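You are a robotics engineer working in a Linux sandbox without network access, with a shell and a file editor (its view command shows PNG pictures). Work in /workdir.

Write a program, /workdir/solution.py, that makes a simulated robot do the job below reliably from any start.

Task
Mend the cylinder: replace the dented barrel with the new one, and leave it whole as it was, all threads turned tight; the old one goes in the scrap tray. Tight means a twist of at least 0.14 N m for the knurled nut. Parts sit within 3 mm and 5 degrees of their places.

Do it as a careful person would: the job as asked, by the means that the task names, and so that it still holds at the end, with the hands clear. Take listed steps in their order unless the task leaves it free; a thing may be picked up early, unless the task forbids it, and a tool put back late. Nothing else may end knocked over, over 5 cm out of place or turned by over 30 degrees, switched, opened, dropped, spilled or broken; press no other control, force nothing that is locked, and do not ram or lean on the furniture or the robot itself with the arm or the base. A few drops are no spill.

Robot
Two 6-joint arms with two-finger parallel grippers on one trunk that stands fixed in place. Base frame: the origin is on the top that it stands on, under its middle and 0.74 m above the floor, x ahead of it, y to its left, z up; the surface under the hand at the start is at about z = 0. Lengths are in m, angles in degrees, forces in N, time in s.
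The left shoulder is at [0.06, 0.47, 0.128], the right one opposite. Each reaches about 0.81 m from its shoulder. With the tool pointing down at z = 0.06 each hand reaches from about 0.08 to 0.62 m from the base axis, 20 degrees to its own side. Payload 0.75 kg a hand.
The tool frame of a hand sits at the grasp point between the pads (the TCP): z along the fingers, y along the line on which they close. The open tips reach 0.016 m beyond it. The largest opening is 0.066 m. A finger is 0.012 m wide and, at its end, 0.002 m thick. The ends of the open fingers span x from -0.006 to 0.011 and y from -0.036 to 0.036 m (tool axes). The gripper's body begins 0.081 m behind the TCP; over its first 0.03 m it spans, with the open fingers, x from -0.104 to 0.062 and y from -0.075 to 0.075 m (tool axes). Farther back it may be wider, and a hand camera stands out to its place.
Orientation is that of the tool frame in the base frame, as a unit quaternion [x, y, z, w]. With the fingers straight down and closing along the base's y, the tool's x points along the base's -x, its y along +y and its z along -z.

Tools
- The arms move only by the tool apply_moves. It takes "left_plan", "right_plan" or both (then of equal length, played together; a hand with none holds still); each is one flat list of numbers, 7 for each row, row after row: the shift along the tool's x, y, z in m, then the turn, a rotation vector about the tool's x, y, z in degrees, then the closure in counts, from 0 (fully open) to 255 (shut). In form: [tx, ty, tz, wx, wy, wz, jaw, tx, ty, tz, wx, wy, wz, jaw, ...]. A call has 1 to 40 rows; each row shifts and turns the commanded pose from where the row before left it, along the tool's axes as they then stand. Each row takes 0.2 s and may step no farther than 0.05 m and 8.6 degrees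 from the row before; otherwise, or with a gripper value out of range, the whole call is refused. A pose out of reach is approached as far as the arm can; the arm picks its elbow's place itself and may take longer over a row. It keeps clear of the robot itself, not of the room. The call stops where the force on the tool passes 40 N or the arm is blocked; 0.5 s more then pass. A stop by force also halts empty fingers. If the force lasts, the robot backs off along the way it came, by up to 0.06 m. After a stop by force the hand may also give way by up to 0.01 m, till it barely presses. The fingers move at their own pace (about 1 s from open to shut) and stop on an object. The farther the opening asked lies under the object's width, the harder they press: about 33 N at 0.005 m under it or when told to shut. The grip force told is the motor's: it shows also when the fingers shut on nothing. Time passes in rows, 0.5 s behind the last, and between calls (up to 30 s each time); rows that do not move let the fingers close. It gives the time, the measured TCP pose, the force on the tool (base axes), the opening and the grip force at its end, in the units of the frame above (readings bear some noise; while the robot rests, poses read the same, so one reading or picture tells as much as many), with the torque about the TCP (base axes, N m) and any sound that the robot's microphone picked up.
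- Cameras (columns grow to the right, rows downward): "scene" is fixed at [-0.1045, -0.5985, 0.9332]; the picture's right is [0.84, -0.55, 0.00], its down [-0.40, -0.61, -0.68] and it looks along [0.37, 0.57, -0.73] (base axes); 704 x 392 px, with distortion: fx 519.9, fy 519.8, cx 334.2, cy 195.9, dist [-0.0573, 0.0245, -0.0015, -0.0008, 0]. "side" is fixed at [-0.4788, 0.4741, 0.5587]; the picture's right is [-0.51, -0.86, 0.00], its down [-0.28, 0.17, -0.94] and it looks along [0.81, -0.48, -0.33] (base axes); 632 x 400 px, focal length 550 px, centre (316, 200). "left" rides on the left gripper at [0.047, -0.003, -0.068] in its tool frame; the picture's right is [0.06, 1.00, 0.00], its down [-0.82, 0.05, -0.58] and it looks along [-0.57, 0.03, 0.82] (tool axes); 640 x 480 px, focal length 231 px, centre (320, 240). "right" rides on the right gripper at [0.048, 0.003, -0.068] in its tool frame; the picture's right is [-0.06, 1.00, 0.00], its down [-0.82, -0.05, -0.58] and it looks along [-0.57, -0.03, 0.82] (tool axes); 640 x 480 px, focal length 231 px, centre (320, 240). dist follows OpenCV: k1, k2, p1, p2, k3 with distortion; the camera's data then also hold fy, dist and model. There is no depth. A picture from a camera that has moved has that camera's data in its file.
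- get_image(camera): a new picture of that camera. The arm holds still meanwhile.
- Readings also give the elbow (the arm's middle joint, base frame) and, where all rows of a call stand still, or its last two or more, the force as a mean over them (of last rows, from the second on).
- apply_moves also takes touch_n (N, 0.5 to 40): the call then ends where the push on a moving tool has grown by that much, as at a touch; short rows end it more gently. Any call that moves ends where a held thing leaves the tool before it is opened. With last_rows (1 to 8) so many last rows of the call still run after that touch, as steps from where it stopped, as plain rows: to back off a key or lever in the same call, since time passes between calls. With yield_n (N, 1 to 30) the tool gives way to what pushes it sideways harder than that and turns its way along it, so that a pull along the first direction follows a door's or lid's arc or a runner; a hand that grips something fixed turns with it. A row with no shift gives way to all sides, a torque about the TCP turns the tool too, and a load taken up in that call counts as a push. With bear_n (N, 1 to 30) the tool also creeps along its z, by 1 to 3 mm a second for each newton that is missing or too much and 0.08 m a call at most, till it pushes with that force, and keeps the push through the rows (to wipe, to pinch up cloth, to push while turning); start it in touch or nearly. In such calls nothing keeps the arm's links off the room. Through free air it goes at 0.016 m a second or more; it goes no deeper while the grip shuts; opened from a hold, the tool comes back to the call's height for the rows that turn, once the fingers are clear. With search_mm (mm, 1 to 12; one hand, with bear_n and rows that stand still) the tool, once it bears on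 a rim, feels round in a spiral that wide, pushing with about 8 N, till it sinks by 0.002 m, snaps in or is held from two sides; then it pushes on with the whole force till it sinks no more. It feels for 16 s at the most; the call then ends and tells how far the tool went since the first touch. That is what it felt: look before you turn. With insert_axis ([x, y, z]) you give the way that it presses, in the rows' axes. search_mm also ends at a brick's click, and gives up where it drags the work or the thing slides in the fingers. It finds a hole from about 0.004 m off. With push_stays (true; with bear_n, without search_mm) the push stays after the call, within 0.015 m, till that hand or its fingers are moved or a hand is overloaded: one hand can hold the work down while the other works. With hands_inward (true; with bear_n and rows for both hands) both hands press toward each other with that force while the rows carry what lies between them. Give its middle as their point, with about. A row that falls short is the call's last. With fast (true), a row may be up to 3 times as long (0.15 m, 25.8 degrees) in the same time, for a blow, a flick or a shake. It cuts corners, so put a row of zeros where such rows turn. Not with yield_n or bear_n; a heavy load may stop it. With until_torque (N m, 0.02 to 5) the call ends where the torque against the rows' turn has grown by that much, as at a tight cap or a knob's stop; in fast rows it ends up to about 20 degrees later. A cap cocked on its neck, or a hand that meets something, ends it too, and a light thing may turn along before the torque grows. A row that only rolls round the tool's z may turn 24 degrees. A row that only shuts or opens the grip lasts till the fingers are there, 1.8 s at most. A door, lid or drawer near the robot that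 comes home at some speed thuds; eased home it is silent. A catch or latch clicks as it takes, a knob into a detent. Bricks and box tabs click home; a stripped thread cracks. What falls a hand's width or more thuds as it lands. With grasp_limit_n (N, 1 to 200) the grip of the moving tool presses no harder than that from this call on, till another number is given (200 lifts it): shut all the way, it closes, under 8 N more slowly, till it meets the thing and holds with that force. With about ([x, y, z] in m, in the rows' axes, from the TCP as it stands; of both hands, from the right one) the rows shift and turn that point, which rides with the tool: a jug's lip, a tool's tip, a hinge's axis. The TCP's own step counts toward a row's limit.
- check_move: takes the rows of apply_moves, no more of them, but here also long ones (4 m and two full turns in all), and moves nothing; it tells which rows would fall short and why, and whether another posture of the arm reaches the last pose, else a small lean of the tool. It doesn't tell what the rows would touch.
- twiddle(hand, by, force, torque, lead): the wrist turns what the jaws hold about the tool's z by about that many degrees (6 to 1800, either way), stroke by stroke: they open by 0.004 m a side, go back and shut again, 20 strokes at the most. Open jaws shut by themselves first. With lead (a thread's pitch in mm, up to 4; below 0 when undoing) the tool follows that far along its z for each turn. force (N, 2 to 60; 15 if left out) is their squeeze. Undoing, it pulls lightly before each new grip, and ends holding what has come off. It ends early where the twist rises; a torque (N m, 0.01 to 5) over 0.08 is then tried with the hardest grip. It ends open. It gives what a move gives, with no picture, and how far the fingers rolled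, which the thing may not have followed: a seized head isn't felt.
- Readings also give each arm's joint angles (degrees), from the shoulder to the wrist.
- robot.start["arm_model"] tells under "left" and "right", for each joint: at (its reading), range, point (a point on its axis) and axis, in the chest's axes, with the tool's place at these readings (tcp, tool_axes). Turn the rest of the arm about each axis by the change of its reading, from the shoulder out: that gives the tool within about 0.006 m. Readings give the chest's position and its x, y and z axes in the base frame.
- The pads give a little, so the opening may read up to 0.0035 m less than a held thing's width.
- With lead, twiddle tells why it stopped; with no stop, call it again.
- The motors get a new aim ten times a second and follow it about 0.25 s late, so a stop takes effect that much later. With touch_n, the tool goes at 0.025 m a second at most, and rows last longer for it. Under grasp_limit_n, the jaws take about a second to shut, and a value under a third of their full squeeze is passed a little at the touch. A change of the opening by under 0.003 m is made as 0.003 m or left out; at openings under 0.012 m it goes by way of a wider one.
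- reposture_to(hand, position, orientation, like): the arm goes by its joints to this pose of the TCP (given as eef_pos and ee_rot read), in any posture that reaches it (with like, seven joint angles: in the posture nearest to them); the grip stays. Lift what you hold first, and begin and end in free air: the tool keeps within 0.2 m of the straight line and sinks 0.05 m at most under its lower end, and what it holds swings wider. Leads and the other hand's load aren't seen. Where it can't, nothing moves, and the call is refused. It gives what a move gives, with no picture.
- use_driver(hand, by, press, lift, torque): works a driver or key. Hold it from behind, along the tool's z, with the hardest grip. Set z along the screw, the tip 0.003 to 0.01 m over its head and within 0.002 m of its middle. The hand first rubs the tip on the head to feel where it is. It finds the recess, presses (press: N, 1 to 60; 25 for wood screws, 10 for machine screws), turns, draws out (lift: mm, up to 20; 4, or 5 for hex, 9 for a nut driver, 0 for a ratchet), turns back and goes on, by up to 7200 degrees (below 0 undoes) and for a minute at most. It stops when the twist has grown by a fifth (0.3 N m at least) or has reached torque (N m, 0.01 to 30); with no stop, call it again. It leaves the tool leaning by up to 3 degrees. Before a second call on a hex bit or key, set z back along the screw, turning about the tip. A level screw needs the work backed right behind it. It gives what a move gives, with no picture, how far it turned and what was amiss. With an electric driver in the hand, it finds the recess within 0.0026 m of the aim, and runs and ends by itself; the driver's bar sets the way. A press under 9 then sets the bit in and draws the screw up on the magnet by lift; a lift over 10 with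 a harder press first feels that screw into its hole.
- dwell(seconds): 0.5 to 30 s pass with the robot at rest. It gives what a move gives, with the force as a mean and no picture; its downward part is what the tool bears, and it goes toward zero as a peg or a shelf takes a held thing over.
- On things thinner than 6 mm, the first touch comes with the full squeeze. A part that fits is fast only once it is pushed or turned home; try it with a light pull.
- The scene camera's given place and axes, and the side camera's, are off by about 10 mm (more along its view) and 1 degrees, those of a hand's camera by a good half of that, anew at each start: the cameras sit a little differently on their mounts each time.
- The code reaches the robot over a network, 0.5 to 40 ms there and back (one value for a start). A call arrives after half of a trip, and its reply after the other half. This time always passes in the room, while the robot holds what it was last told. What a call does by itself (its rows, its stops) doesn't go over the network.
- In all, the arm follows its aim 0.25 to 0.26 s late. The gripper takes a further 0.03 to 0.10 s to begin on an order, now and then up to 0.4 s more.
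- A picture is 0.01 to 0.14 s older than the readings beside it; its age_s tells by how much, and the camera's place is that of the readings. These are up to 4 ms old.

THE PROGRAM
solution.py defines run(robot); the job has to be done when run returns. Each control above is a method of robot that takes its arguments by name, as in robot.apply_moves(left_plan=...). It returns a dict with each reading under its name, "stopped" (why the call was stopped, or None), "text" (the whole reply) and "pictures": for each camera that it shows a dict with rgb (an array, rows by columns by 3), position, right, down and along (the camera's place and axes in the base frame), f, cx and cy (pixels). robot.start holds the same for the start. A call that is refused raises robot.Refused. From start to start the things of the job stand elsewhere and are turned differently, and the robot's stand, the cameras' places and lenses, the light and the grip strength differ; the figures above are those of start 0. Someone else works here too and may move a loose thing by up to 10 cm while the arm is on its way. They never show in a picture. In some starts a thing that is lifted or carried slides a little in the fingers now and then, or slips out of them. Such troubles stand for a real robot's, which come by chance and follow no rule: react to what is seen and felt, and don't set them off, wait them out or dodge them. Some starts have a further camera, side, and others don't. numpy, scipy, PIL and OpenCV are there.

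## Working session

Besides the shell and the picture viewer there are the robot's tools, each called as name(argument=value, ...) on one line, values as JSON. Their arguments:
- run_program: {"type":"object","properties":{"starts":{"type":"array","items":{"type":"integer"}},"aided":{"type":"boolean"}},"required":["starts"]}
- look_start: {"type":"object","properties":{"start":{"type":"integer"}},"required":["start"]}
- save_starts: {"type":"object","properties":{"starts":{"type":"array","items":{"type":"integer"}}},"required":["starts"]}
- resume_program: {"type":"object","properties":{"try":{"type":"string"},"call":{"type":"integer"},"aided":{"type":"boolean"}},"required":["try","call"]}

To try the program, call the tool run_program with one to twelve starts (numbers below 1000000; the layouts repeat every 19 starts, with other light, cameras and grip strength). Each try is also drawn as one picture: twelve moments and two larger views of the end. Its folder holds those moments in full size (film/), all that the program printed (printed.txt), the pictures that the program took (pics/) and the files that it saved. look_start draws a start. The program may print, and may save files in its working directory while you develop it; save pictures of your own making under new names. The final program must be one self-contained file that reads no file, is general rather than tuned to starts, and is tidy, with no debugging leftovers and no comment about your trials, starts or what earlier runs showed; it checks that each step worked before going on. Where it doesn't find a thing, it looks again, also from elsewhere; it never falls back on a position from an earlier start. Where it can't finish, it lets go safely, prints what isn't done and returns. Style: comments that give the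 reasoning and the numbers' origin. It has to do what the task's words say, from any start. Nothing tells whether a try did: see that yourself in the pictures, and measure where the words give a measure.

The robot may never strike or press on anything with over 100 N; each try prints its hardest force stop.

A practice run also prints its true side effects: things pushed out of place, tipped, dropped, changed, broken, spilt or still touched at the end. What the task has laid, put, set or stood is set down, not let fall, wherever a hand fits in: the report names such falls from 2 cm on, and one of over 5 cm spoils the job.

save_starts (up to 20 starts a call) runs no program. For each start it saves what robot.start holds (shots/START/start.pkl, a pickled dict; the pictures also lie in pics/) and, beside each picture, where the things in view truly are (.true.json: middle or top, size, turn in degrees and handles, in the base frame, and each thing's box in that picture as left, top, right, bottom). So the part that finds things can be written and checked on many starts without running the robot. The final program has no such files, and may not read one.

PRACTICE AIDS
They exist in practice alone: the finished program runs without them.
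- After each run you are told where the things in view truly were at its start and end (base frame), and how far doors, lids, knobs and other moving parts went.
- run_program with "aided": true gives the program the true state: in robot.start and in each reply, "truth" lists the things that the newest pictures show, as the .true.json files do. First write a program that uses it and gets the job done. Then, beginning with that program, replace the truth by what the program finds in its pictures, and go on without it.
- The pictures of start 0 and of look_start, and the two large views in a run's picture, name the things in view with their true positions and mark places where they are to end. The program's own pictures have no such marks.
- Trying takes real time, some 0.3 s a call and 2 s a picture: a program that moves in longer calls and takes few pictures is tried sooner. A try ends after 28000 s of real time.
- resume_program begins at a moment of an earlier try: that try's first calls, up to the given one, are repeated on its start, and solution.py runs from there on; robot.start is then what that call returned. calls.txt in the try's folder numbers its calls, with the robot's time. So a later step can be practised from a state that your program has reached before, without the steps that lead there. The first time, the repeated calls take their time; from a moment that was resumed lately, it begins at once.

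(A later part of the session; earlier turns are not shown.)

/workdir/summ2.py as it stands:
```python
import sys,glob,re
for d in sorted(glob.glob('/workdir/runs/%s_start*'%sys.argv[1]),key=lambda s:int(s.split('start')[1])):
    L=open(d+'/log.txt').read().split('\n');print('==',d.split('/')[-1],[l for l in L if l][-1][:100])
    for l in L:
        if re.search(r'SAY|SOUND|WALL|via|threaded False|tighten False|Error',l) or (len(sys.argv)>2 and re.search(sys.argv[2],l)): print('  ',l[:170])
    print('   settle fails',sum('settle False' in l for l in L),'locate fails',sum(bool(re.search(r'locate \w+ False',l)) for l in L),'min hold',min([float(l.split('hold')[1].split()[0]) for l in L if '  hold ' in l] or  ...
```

run_program(starts=[3,18,6,13,7,14], aided=true)

```text
start 3: the program ran to its end; ended at 1321 s after 773 calls; force stops 0; side effects: none; picture: runs/025_start3/film.png
truly, at the start (base frame, m): new barrel middle [0.149, 0.111, 0.035], turned -29.0 degrees; end cover middle [0.235, 0.125, 0.149], turned -90.0 degrees; knurled nut middle [0.212, 0.148, 0.17], turned -90.0 degrees; knurled nut middle [0.258, 0.148, 0.17], turned -90.0 degrees; knurled nut middle [0.212, 0.102, 0.17], turned -90.0 degrees; knurled nut middle [0.258, 0.102, 0.17], turned -90.0 degrees; dented barrel middle [0.235, 0.125, 0.105], turned -90.0 degrees; scrap tray top [0.237, -0.172, 0.004], turned -123.0 degrees; leaflet middle [0.524, 0.049, 0.133], turned -82.0 degrees; blue parts tray middle [0.255, 0.445, 0.008], turned -90.0 degrees; scrap tray middle [0.237, -0.172, 0.018], turned -123.0 degrees
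truly, at the end (base frame, m): new barrel middle [0.235, 0.125, 0.105], turned 29.0 degrees; end cover middle [0.234, 0.125, 0.148], turned -90.0 degrees; knurled nut middle [0.212, 0.148, 0.17], turned -30.0 degrees; knurled nut middle [0.258, 0.148, 0.17], turned 41.0 degrees; knurled nut middle [0.212, 0.102, 0.17], turned 21.0 degrees; knurled nut middle [0.258, 0.102, 0.17], turned 30.0 degrees; dented barrel middle [0.247, -0.177, 0.039], turned 3.0 degrees; scrap tray top [0.237, -0.172, 0.004], turned -123.0 degrees; blue parts tray middle [0.256, 0.445, 0.008], turned -90.0 degrees; scrap tray middle [0.237, -0.172, 0.018], turned -123.0 degrees

start 18: the program ran to its end; ended at 1269 s after 741 calls; force stops 0; side effects: none; picture: runs/025_start18/film.png
truly, at the start (base frame, m): new barrel middle [0.154, 0.081, 0.035], turned 99.0 degrees; end cover middle [0.235, 0.125, 0.149], turned -90.0 degrees; knurled nut middle [0.212, 0.148, 0.17], turned -90.0 degrees; knurled nut middle [0.258, 0.148, 0.17], turned -90.0 degrees; knurled nut middle [0.212, 0.102, 0.17], turned -90.0 degrees; knurled nut middle [0.258, 0.102, 0.17], turned -90.0 degrees; dented barrel middle [0.235, 0.125, 0.105], turned -90.0 degrees; scrap tray top [0.139, -0.108, 0.004], turned -92.0 degrees; leaflet middle [0.485, 0.219, 0.133], turned -78.0 degrees; blue parts tray middle [0.255, 0.445, 0.008], turned -90.0 degrees
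truly, at the end (base frame, m): new barrel middle [0.235, 0.125, 0.105], turned 24.0 degrees; end cover middle [0.236, 0.124, 0.148], turned -90.0 degrees; knurled nut middle [0.212, 0.148, 0.17], turned 35.0 degrees; knurled nut middle [0.258, 0.148, 0.17], turned 36.0 degrees; knurled nut middle [0.212, 0.102, 0.17], turned 19.0 degrees; knurled nut middle [0.258, 0.102, 0.17], turned 30.0 degrees; dented barrel middle [0.139, -0.107, 0.039], turned -128.0 degrees; scrap tray top [0.139, -0.108, 0.004], turned -92.0 degrees; blue parts tray middle [0.258, 0.445, 0.008], turned -90.0 degrees; leaflet middle [0.485, 0.219, 0.133], turned -78.0 degrees

start 6: the program ran to its end; ended at 1354 s after 809 calls; force stops 0; side effects: none; picture: runs/025_start6/film.png
truly, at the start (base frame, m): new barrel middle [0.045, 0.178, 0.035], turned -60.0 degrees; end cover middle [0.235, 0.125, 0.149], turned -90.0 degrees; knurled nut middle [0.212, 0.148, 0.17], turned -90.0 degrees; knurled nut middle [0.258, 0.148, 0.17], turned -90.0 degrees; knurled nut middle [0.212, 0.102, 0.17], turned -90.0 degrees; knurled nut middle [0.258, 0.102, 0.17], turned -90.0 degrees; dented barrel middle [0.235, 0.125, 0.105], turned -90.0 degrees; scrap tray top [0.174, -0.162, 0.004], turned -94.0 degrees; leaflet middle [0.503, 0.181, 0.133], turned -107.0 degrees; blue parts tray middle [0.255, 0.445, 0.008], turned -90.0 degrees
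truly, at the end (base frame, m): new barrel middle [0.235, 0.125, 0.105], turned -11.0 degrees; end cover middle [0.235, 0.125, 0.148], turned -90.0 degrees; knurled nut middle [0.212, 0.148, 0.17], turned 13.0 degrees; knurled nut middle [0.258, 0.148, 0.17], turned 29.0 degrees; knurled nut middle [0.212, 0.102, 0.17], turned -35.0 degrees; knurled nut middle [0.258, 0.102, 0.17], turned 63.0 degrees; dented barrel middle [0.17, -0.161, 0.039], turned -106.0 degrees; scrap tray top [0.174, -0.162, 0.004], turned -94.0 degrees; blue parts tray middle [0.255, 0.445, 0.008], turned -90.0 degrees; leaflet middle [0.503, 0.181, 0.133], turned -107.0 degrees
709 the nut 4 is not where it was; looking again

start 13: the program ran to its end; ended at 1229 s after 711 calls; force stops 0; side effects: none; picture: runs/025_start13/film.png
truly, at the start (base frame, m): new barrel middle [0.089, 0.168, 0.035], turned 77.0 degrees; end cover middle [0.235, 0.075, 0.149], turned -90.0 degrees; knurled nut middle [0.212, 0.098, 0.17], turned -90.0 degrees; knurled nut middle [0.258, 0.098, 0.17], turned -90.0 degrees; knurled nut middle [0.212, 0.052, 0.17], turned -90.0 degrees; knurled nut middle [0.258, 0.052, 0.17], turned -90.0 degrees; dented barrel middle [0.235, 0.075, 0.105], turned -90.0 degrees; scrap tray top [0.136, -0.129, 0.004], turned -90.0 degrees; leaflet middle [0.516, 0.134, 0.133], turned -89.0 degrees; blue parts tray middle [0.255, 0.395, 0.008], turned -90.0 degrees
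truly, at the end (base frame, m): new barrel middle [0.235, 0.075, 0.105], turned 110.0 degrees; end cover middle [0.235, 0.075, 0.148], turned -90.0 degrees; knurled nut middle [0.212, 0.098, 0.17], turned 60.0 degrees; knurled nut middle [0.258, 0.098, 0.17], turned 43.0 degrees; knurled nut middle [0.212, 0.052, 0.17], turned 33.0 degrees; knurled nut middle [0.258, 0.052, 0.17], turned 32.0 degrees; dented barrel middle [0.142, -0.132, 0.039], turned -111.0 degrees; scrap tray top [0.136, -0.129, 0.004], turned -90.0 degrees; blue parts tray middle [0.255, 0.395, 0.008], turned -90.0 degrees

start 7: the program ran to its end; ended at 1319 s after 762 calls; force stops 0; side effects: none; picture: runs/025_start7/film.png
truly, at the start (base frame, m): new barrel middle [0.133, 0.096, 0.035], turned 112.0 degrees; end cover middle [0.235, 0.025, 0.149], turned -90.0 degrees; knurled nut middle [0.212, 0.048, 0.17], turned -90.0 degrees; knurled nut middle [0.258, 0.048, 0.17], turned -90.0 degrees; knurled nut middle [0.212, 0.002, 0.17], turned -90.0 degrees; knurled nut middle [0.258, 0.002, 0.17], turned -90.0 degrees; dented barrel middle [0.235, 0.025, 0.105], turned -90.0 degrees; scrap tray top [0.25, -0.25, 0.004], turned -77.0 degrees; scrap tray middle [0.25, -0.25, 0.018], turned -77.0 degrees; blue parts tray middle [0.255, 0.345, 0.008], turned -90.0 degrees; leaflet middle [0.595, 0.106, 0.133], turned -99.0 degrees
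truly, at the end (base frame, m): new barrel middle [0.235, 0.025, 0.105], turned 123.0 degrees; end cover middle [0.235, 0.025, 0.148], turned -90.0 degrees; knurled nut middle [0.212, 0.048, 0.17], turned 51.0 degrees; knurled nut middle [0.258, 0.048, 0.17], turned 38.0 degrees; knurled nut middle [0.212, 0.002, 0.17], turned 9.0 degrees; knurled nut middle [0.258, 0.002, 0.17], turned 28.0 degrees; dented barrel middle [0.252, -0.246, 0.039], turned -132.0 degrees; scrap tray top [0.25, -0.25, 0.004], turned -77.0 degrees; blue parts tray middle [0.255, 0.345, 0.008], turned -90.0 degrees; scrap tray middle [0.25, -0.25, 0.018], turned -77.0 degrees

start 14: the program ran to its end; ended at 865 s after 469 calls; force stops 0; side effects: none; picture: runs/025_start14/film.png
truly, at the start (base frame, m): new barrel middle [0.097, 0.154, 0.035], turned -128.0 degrees; end cover middle [0.235, 0.125, 0.149], turned -90.0 degrees; knurled nut middle [0.212, 0.148, 0.17], turned -90.0 degrees; knurled nut middle [0.258, 0.148, 0.17], turned -90.0 degrees; knurled nut middle [0.212, 0.102, 0.17], turned -90.0 degrees; knurled nut middle [0.258, 0.102, 0.17], turned -90.0 degrees; dented barrel middle [0.235, 0.125, 0.105], turned -90.0 degrees; scrap tray top [0.163, -0.111, 0.004], turned -89.0 degrees; blue parts tray middle [0.255, 0.445, 0.008], turned -90.0 degrees; leaflet middle [0.505, 0.07, 0.133], turned -88.0 degrees
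truly, at the end (base frame, m): new barrel middle [0.235, 0.125, 0.105], turned -74.0 degrees; end cover middle [0.235, 0.125, 0.149], turned -90.0 degrees; knurled nut middle [0.159, 0.296, 0.01], turned 93.0 degrees; knurled nut middle [0.283, 0.476, 0.014], turned 139.0 degrees; knurled nut middle [0.224, 0.437, 0.014], turned 128.0 degrees; knurled nut middle [0.144, 0.236, 0.01], turned 58.0 degrees; dented barrel middle [0.16, -0.11, 0.039], turned -116.0 degrees; scrap tray top [0.163, -0.111, 0.004], turned -89.0 degrees; blue parts tray middle [0.255, 0.445, 0.008], turned -90.0 degrees; leaflet middle [0.505, 0.07, 0.133], turned -88.0 degrees
384 the nut 1 is not where it was; looking again
401 the nut 1 is not where it was; looking again
418 the nut 1 is not where it was; looking again
435 the nut 1 is not where it was; looking again
452 the nut 1 is not where it was; looking again
469 the nut 1 is not where it was; looking again
FAIL 469 Trouble('gave up on the nut 1') ['    r=f(s,*a,**k)', '  File "/workdir/core.py", line 1637, in persist']
```

```bash
cd /workdir; python3 summ2.py 025
```

```text
== 025_start3 773 t1320 END
   321 t597  TAKE new barrel left turn 210 tilt 6 WALL (0.168 0.120 0.0000 0)
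   337 t621  PUT new barrel onto the cylinder via
   settle fails 3 locate fails 5 min hold 0.74
== 025_start6 809 t1354 END
   709 t1176 SAY the nut 4 is not where it was; looking again
   settle fails 1 locate fails 0 min hold 0.74
== 025_start7 762 t1319 END
   settle fails 3 locate fails 6 min hold 0.71
== 025_start13 711 t1229 END
   settle fails 0 locate fails 0 min hold 0.72
== 025_start14 core.Trouble: gave up on the nut 1
   384 t676 SAY the nut 1 is not where it was; looking again
   401 t714 SAY the nut 1 is not where it was; looking again
   418 t752 SAY the nut 1 is not where it was; looking again
   435 t790 SAY the nut 1 is not where it was; looking again
   452 t827 SAY the nut 1 is not where it was; looking again
   469 t865 SAY the nut 1 is not where it was; looking again
   settle fails 0 locate fails 0 min hold 0.69
== 025_start18 741 t1268 END
   303 t572  TAKE new barrel left turn 345 tilt 6 WALL (0.163 0.070 0.0000 0)
   320 t596  PUT new barrel onto the cylinder via
   443 t734   threaded False 12 [3.0 0.3 8.4|-0.0 -0.5 -0.3]
   settle fails 2 locate fails 0 min hold 0.71
```

```bash
cd /workdir && cp -r src src_025 && wc -l src/*.py && ls runs | tail -20
```

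```text
   73 src/p0_head.py
  265 src/p1_edges.py
   48 src/p2_shapes.py
  391 src/p3_hand.py
  129 src/p4_bench.py
  192 src/p5_things.py
  175 src/p6_plan.py
  375 src/p7_job.py
 1648 total
021_start3
021_start4
022_start0
022_start1
022_start2
023_start0
023_start1
023_start4
024_start13
024_start14
024_start18
024_start3
024_start6
024_start7
025_start13
025_start14
025_start18
025_start3
025_start6
025_start7
```

```bash
cd /workdir && cat src/p7*.py
```

```text
# ---------------------------------------------------------------- the job

ASIDE, SCRAP, SEAT = "to one side", "into the scrap tray", "onto the cylinder"
# Where each hand looks over its half of the bench from: x, y to its own side, and its turn. HIGH clears the leaflet.
LOOKOUTS, PARKING, HIGH = [(0.21, 0.07, 0), (0.19, 0.15, 150), (0.14, 0.24, -20), (0.28, 0.3, -45), (0.3, 0.14, 0)], (0.3, 0.47, 0), 0.32
SWING = 168                           # a stroke goes this far either way, of the wrist's 175 degrees
STROKE = 2 * SWING / 360 * MM         # how far one stroke moves a nut
HOVER = 4 * MM                        # how far over its guide a part is lined up
TIGHT = 0.14                          # N m, as asked; one reading of it scatters by 0.025
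IDLE = 0.08                           # N m: what the wrist's friction reads while it turns a loose nut


def upright(x, y, z, yaw):
    return shift(x, y, z) @ spin(yaw) @ FLIP


class Job:
    def __init__(self, robot):
        self.hands = [Hand(robot, name) for name in ("right", "left")]   # the hand last used comes first
        self.bench, self.placed, self.parked = None, set(), set()
        self.steps = []

    # -- getting about

    def travel(self, hand, T):
        """Up, across and down, each as a move of its own, so that the trailing arm cuts no corner."""
        tools = Planner(self.bench).route(hand, T)
        if tools[0][2, 3] > hand.tool[2, 3] + 4 * MM:
            hand.go(tools[0])
        hand.go_through(tools[1:])
        if abs(tools[-1][2, 3] - T[2, 3]) > 4 * MM:
            hand.go(T)

    def go_high(self, hand, x, y, yaw):
        T = hand.base @ upright(x, y * hand.side, HIGH, yaw * hand.side)
        if hand.tool[2, 3] > HIGH - 0.025 or self.bench is None:
            hand.go(T, 0.035)
        else:
            self.travel(hand, T)

    def park(self, hand):
        if hand not in self.parked:
            self.go_high(hand, *PARKING)
            self.parked.add(hand)

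    def use(self, hand):
        """Only one hand is over the work at a time."""
        self.hands.sort(key=lambda other: other is not hand)
        self.park(self.hands[1])
        self.parked.discard(hand)

    # -- looking

    def look(self, hand):
        """A new view. It also brings up to date where the hand is, and how a held part sits in the fingers."""
        pic = hand.picture()
        if hand.part:
            self.check_hold(hand, pic)
        if hand in self.placed:
            hand.locate(pic, self.bench.landmarks(), View(hand, pic).hiding)
        else:
            self.place_hand(hand, pic)
        return View(hand, pic)

    def place_hand(self, hand, pic):
        """Tie a hand to the cylinder for the first time. The first hand to see it fixes where it stands on the map."""
        score, seen = recognise(View(hand, pic))
        if score < 0.68:
            return
        if self.bench is None:
            self.bench = Bench(shift(*move(seen, [0, 0, NUT_SEAT * MM])[:2]) @ spin(heading(seen)))
        if abs(wrap(heading(seen) - heading(self.bench.stand))) > 90:
            seen = seen @ spin(180)
        hand.correct(pic, self.bench.landmarks(), [], seen @ inv(self.bench.stand))
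        self.placed.add(hand)

    def check_hold(self, hand, pic):
        """A held part can slide along the pads and pitch between them, but hardly move in any other way."""
        part = hand.part
        if not hand.grips:
            raise Trouble(f"the {part.name} has slipped out of the fingers")
        spread = spread_of([2, 0.5, 2], [0.5, 2, 0.5])
        best = fit_thing(pic, hand.mount, part.shape, hand.hold, spread, pivot=np.eye(4))
        if best[0] < 0.85:
            slides = np.arange(-12, 12.1, 1.2) * MM
            holds = grid_of(slides, [0], slides, [0], np.arange(-20, 21, 2), [0]) @ hand.hold
            points, ways = visible_edges(pic, inv(hand.hold) @ hand.mount, [(part.shape, np.eye(4))])
            for hold in holds[np.argsort(-scan(pic, hand.mount, points[::2], ways[::2], holds, 2))[:3]]:
                score, hold = fit_thing(pic, hand.mount, part.shape, hold, spread, pivot=np.eye(4))
                best = max(best, (score - 0.03, hold), key=first)
        hand.hold_score = best[0]
        if best[0] > 0.55:
            hand.hold = best[1]

    def survey(self, hands):
        """Views from all lookouts of these hands; the trays and the map are brought up to date."""
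        views = []
        for hand in list(hands):
            self.use(hand)
            own = []
            for lookout in 2 * LOOKOUTS:
                if len(own) < len(LOOKOUTS):
                    self.go_high(hand, *lookout)
                    view = self.look(hand)
                    own += [view] * (hand in self.placed)
            if not own:
                raise Trouble(f"the {hand.name} camera does not find the cylinder")
            views += own
        self.bench.origin = twist(np.mean([untwist(hand.base) for hand in self.placed], axis=0))
        self.bench.scrap_tray.find(views)
        self.bench.parts_tray.find(views)
        self.bench.note(views)
        return views

    def confirm(self, part, views):
        """Whether a part shows where it was last seen, or on its seat."""
        guesses = [] if part.pose is None else [(part.pose, 0 if part.mounted else 12)]
        if self.bench.can_take(part):
            guesses += [(part.seat @ shift(z=rise), 0) for rise in np.arange(0, part.play + 1e-6, 3 * MM)]
        score, T = max([(0.0, None)] + [self.bench.sight(view, part, *guess) for guess in guesses for view in views], key=first)
        part.score = score
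        if score > 0.6:
            part.seen_at(T)
        return score > 0.6

    def hunt(self, part, views=()):
        """Find a part that is not where it was: with the hand at work, then also with the other."""
        views = list(views)
        for hand in list(self.hands):
            views += self.survey([hand])
            if self.confirm(part, views):
                return
            score, T = self.bench.search(views, part)
            if score > 0.7:
                part.seen_at(T)
                return
        raise Trouble(f"the {part.name} is nowhere to be seen")

    # -- taking and putting

    def reach_for(self, hand, part, turn, grasp):
        """Bring the open fingers round a part, looking at it on the way down."""
        self.use(hand)
        planned, inside = part.pose, spin(turn) @ grasp.pose
        hand.grasp, hand.axis, part.turn = grasp, (planned @ inside)[:3, 2], turn
        hand.set_jaw(hand.ajar)
        over = part.height - inside[2, 3] + TIP + 7 * MM
        height = max(part.way_out(part.pose, part.mounted), over)
        self.travel(hand, shift(z=height) @ planned @ inside)
        while True:
            view = self.look(hand)
            if not self.confirm(part, [view]) or norm(part.pose[:3, 3] - planned[:3, 3]) > 15 * MM:
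                raise Missing(part, view)
            if height < over + 10 * MM:
                break
            height = over
            hand.go(shift(z=height) @ part.pose @ inside, 0.012)
        hand.settle(shift(z=height) @ part.pose @ inside, 1.2 * MM, 4 * MM, 1.5)
        if hand.feel_to(part.pose @ inside, 6 * MM) > 4 * MM:
            raise Trouble(f"the fingers touched something on their way to the {part.name}")
        hand.settle(part.pose @ inside, 0.7 * MM)

    def take(self, hand, part, turn, grasp):
        self.reach_for(hand, part, turn, grasp)
        if part.mounted and part.play:
            self.unscrew(hand, part)
        else:
            hand.set_jaw(SHUT)
        if not hand.grips:
            raise Trouble(f"the fingers did not close on the {part.name}")
        start = part.pose @ spin(turn) @ grasp.pose
        if part.mounted and hand.feel_to(shift(z=12 * MM) @ start, 6 * MM) > 6 * MM:
            raise Trouble(f"the {part.name} does not come off")
        hand.part, hand.hold, self.bench.lifted = part, inv(grasp.pose), part
        hand.go(shift(z=part.way_out(part.pose, part.mounted)) @ start, 0.006 if part.mounted else 0.012)
        self.look(hand)

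    def goals(self, part, where, hands):
        if where == SEAT:
            return [part.seat]
        if where == SCRAP:
            return [self.bench.on_floor(part, self.bench.scrap_tray.pose)]
        # On the arm's own side of the cylinder, and far enough from it for the gripper's body to turn.
        towards = (hands[0].shoulder - self.bench.stand[:3, 3]) * [1, 1, 0]
        return Planner(self.bench, part).spots(hands, pose(0.17 * towards / norm(towards)) @ self.bench.stand, 30, 0.02)

    def put(self, hand, where, stop=None):
        """Carry the held part to its place (or to a stop on the way there), lower it till it touches, and let go."""
        part, bench = hand.part, self.bench
        for _ in range(3):
            goals = stop or self.goals(part, where, [hand])
            goal = Planner(bench, part).placing(hand, Grasp(inv(hand.hold), hand.grasp.width, hand.grasp.opening), part.turn, goals)[1]
            if goal is None:
                break
            mounted = goals[0] is part.seat
            self.travel(hand, shift(z=part.way_out(goal, mounted)) @ goal @ inv(hand.hold))
            view = self.look(hand)
            if not all(tray.confirm(view) for tray in bench.trays() if tray.covers(goal)):
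                self.survey([hand])
            elif self.fit_on(hand, goal) if mounted else self.set_down(hand, goal):
                return self.let_go(hand)
        raise Trouble(f"the {part.name} does not go {where}")

    def thread_on(self, hand, goal, level, within):
        """Line the held part up by eye just over a guide that ends at this level, and lower it 4 mm onto that."""
        crossing = shift(z=level - goal[2, 3]) @ goal
        hand.feel_to(shift(z=HOVER) @ crossing @ inv(hand.hold), 10 * MM)
        for _ in range(4):
            self.look(hand)
            before = hand.q
            if hand.settle(hand.raised(crossing @ inv(hand.hold), HOVER), within, 1.5 * MM, 1.0, hand.hold) and norm(hand.q - before) < 0.02:
                break
        middle = hand.middle
        for depth in (4.5 * MM, 6 * MM):
            hand.dip(hand.held[2, 3] - level + depth)
            if hand.held[2, 3] < level - 2.5 * MM:
                return True
        hand.middle = middle
        return False

    def fit_on(self, hand, goal):
        """Each part has to find the rods' tips and, if it is a barrel, then the piston."""
        part = hand.part
        levels = [level * MM for level in (ROD_TOP, PISTON_TOP) if level * MM > goal[2, 3]]
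        if not all(self.thread_on(hand, goal, level, (0.35 if part.play else 0.6) * MM) for level in levels):
            return False
        return part.play or hand.feel_to(shift(z=-1 * MM) @ goal @ inv(hand.hold), 5 * MM) < 3 * MM

    def set_down(self, hand, goal):
        hand.go(shift(z=15 * MM) @ goal @ inv(hand.hold), 0.006)
        self.look(hand)
        hand.settle(shift(z=15 * MM) @ goal @ inv(hand.hold), 1.5 * MM, 4 * MM, 1.0, hand.hold)
        return hand.feel_to(shift(z=-1.5 * MM) @ goal @ inv(hand.hold), 3.5 * MM) < 6 * MM

    def let_go(self, hand):
        part = hand.part
        part.seen_at(hand.held @ spin(-part.turn))
        hand.part = self.bench.lifted = None
        self.back_off(hand, part)

    def back_off(self, hand, part):
        """Open the fingers, rise till they are over the part, and see how it stands."""
        hand.set_jaw(hand.ajar)
        hand.go(shift(z=part.height - hand.grasp.pose[2, 3] + TIP + 10 * MM) @ hand.tool, 0.008)
        view = self.look(hand)
        if not self.confirm(part, [view]):
            raise Missing(part, view)

    def arrived(self, part, where):
        if where == SCRAP:
            return self.bench.scrap_tray.covers(part.pose, part.radius - 5 * MM)
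        return part.mounted == (where == SEAT)

    def bring(self, part, where):
        """Move a part, in two legs if need be."""
        for _ in range(3):
            if self.arrived(part, where):
                return
            goals = self.goals(part, where, self.hands[:1] if part.play else self.hands)
            hand, turn, grasp, leg = Planner(self.bench, part).transfer(self.hands, goals)
            self.take(hand, part, turn, grasp)
            self.put(hand, where, None if leg is goals else leg)
        raise Trouble(f"the {part.name} does not stay where it is put")

    # -- the nuts

    def regrip(self, hand, nut, rise, roll):
        """Swing the opened fingers back round the nut, and centre them on it again."""
        hand.roll_to(roll, hand.ajar)
        axes = hand.tool[:3, :3]
        hand.settle(pose(move(nut.seat, (rise + nut.grip) * UP), rot(np.cross(axes[:, 2], hand.axis)) @ axes), 0.9 * MM, 2 * MM, 1.0)

    def unscrew(self, hand, nut):
        """Ends holding the nut as the fingers came, with the nut resting loose on its rod. A turn too many does no harm."""
        roll = hand.roll
        for rise in np.arange(nut.rise - 1.5 * MM if nut.rise > 2 * MM else 0, nut.play + 0.45 * MM, STROKE):
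            self.regrip(hand, nut, min(rise + STROKE / 2, nut.play), SWING)
            hand.roll_to(-SWING, SHUT)
            nut.pose = nut.seat @ shift(z=min(rise + STROKE, nut.play))
        self.regrip(hand, nut, nut.play, roll)
        hand.set_jaw(SHUT)

    def screw_down(self, hand, nut):
        """Quick strokes while the nut is well off its seat, then slow ones, which a rise in torque ends in time."""
        for rise in min(nut.rise, nut.play) - STROKE * np.arange(10):
            self.regrip(hand, nut, max(rise - STROKE / 2, 0), -SWING)
            quick = rise > 1.8 * STROKE
            if hand.roll_to(SWING, SHUT, 23.9 if quick else 9, until_torque=0.12 if quick else 0.08) and self.tighten(hand, nut):
                return
        raise Trouble(f"{nut.name} does not come tight")

    def tighten(self, hand, nut):
        """Once the nut bears, each step of 3 degrees adds about 0.02 N m, so the thread gets little more than it needs."""
        twists = [0.0] * 8
        for _ in range(30):
            if hand.roll > SWING:
                self.regrip(hand, nut, 0, 0)
            hand.roll_to(hand.roll + (3 if len(twists) < 10 or np.mean(twists[-3:]) > 0.03 else 6), SHUT)
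            twists.append(hand.torque - IDLE)
            nut.torques = twists[8:]
            # A weak grip slips a little sooner; a long run of readings then makes up for the smaller margin.
            if np.mean(twists[-3:]) > TIGHT + 0.045 or np.mean(twists[-8:]) > TIGHT + 0.015:
                return hand.grips
        return False

    def fasten(self, nut):
        self.bring(nut, SEAT)
        ways = Planner(self.bench, nut).takings(self.hands, nut.pose, True)
        if not ways:
            raise Trouble(f"no hand reaches {nut.name}")
        _, hand, turn, grasp = ways[0]
        self.reach_for(hand, nut, turn, grasp)
        self.screw_down(hand, nut)
        nut.pose = nut.seat
        self.back_off(hand, nut)
        if not nut.seated:
            self.bring(nut, ASIDE)
            raise Trouble(f"{nut.name} jammed before it was down")

    # -- the whole

    def recover(self):
        """Set down what the hand still holds, or else draw the fingers up out of the work."""
        hand = self.hands[0]
        if hand.part and hand.grips:
            try:
                return self.put(hand, ASIDE)
            except Trouble:
                if hand.part and hand.grips:
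                    raise
        lost, hand.part, self.bench.lifted = hand.part, None, None
        hand.set_jaw(hand.ajar)
        if hand.tool[2, 3] < 0.21:
            hand.go(shift(z=0.02) @ hand.tool, 0.008)
        if lost:
            lost.pose, lost.mounted = self.bench.on_floor(lost, hand.held @ spin(-lost.turn)), False

    def persist(self, part, where):
        """Try a step till it works, finding the part anew after each mishap."""
        views = None
        for _ in range(6):
            try:
                if views is not None:
                    self.recover()
                    self.hunt(part, views)
                return self.fasten(part) if part.play and where == SEAT else self.bring(part, where)
            except Trouble as trouble:
                print(f"{trouble}; looking again")
                views = getattr(trouble, "views", [])
        raise Trouble(f"gave up on the {part.name}")

    def get_bearings(self):
        for hand in self.hands:
            hand.picture()
            hand.anchor()
        for _ in range(2):
            views = self.survey(self.hands)
            score, T = self.bench.search(views, self.bench.new)
            if score > 0.7 and self.bench.scrap_tray.pose is not None:
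                self.bench.new.seen_at(T)
                self.hands.sort(key=lambda hand: norm(hand.shoulder - self.bench.stand[:3, 3]))
                return
        raise Trouble("the new barrel or the scrap tray is nowhere to be seen")

    def mend(self):
        if self.bench is None:
            self.get_bearings()
            bench = self.bench
            self.steps = [(part, ASIDE) for part in bench.nuts + [bench.cover]] + [(bench.old, SCRAP)]
            self.steps += [(part, SEAT) for part in [bench.new, bench.cover] + bench.nuts]
        while self.steps:
            self.persist(*self.steps[0])
            self.steps.pop(0)
        for hand in self.hands:
            self.park(hand)
```

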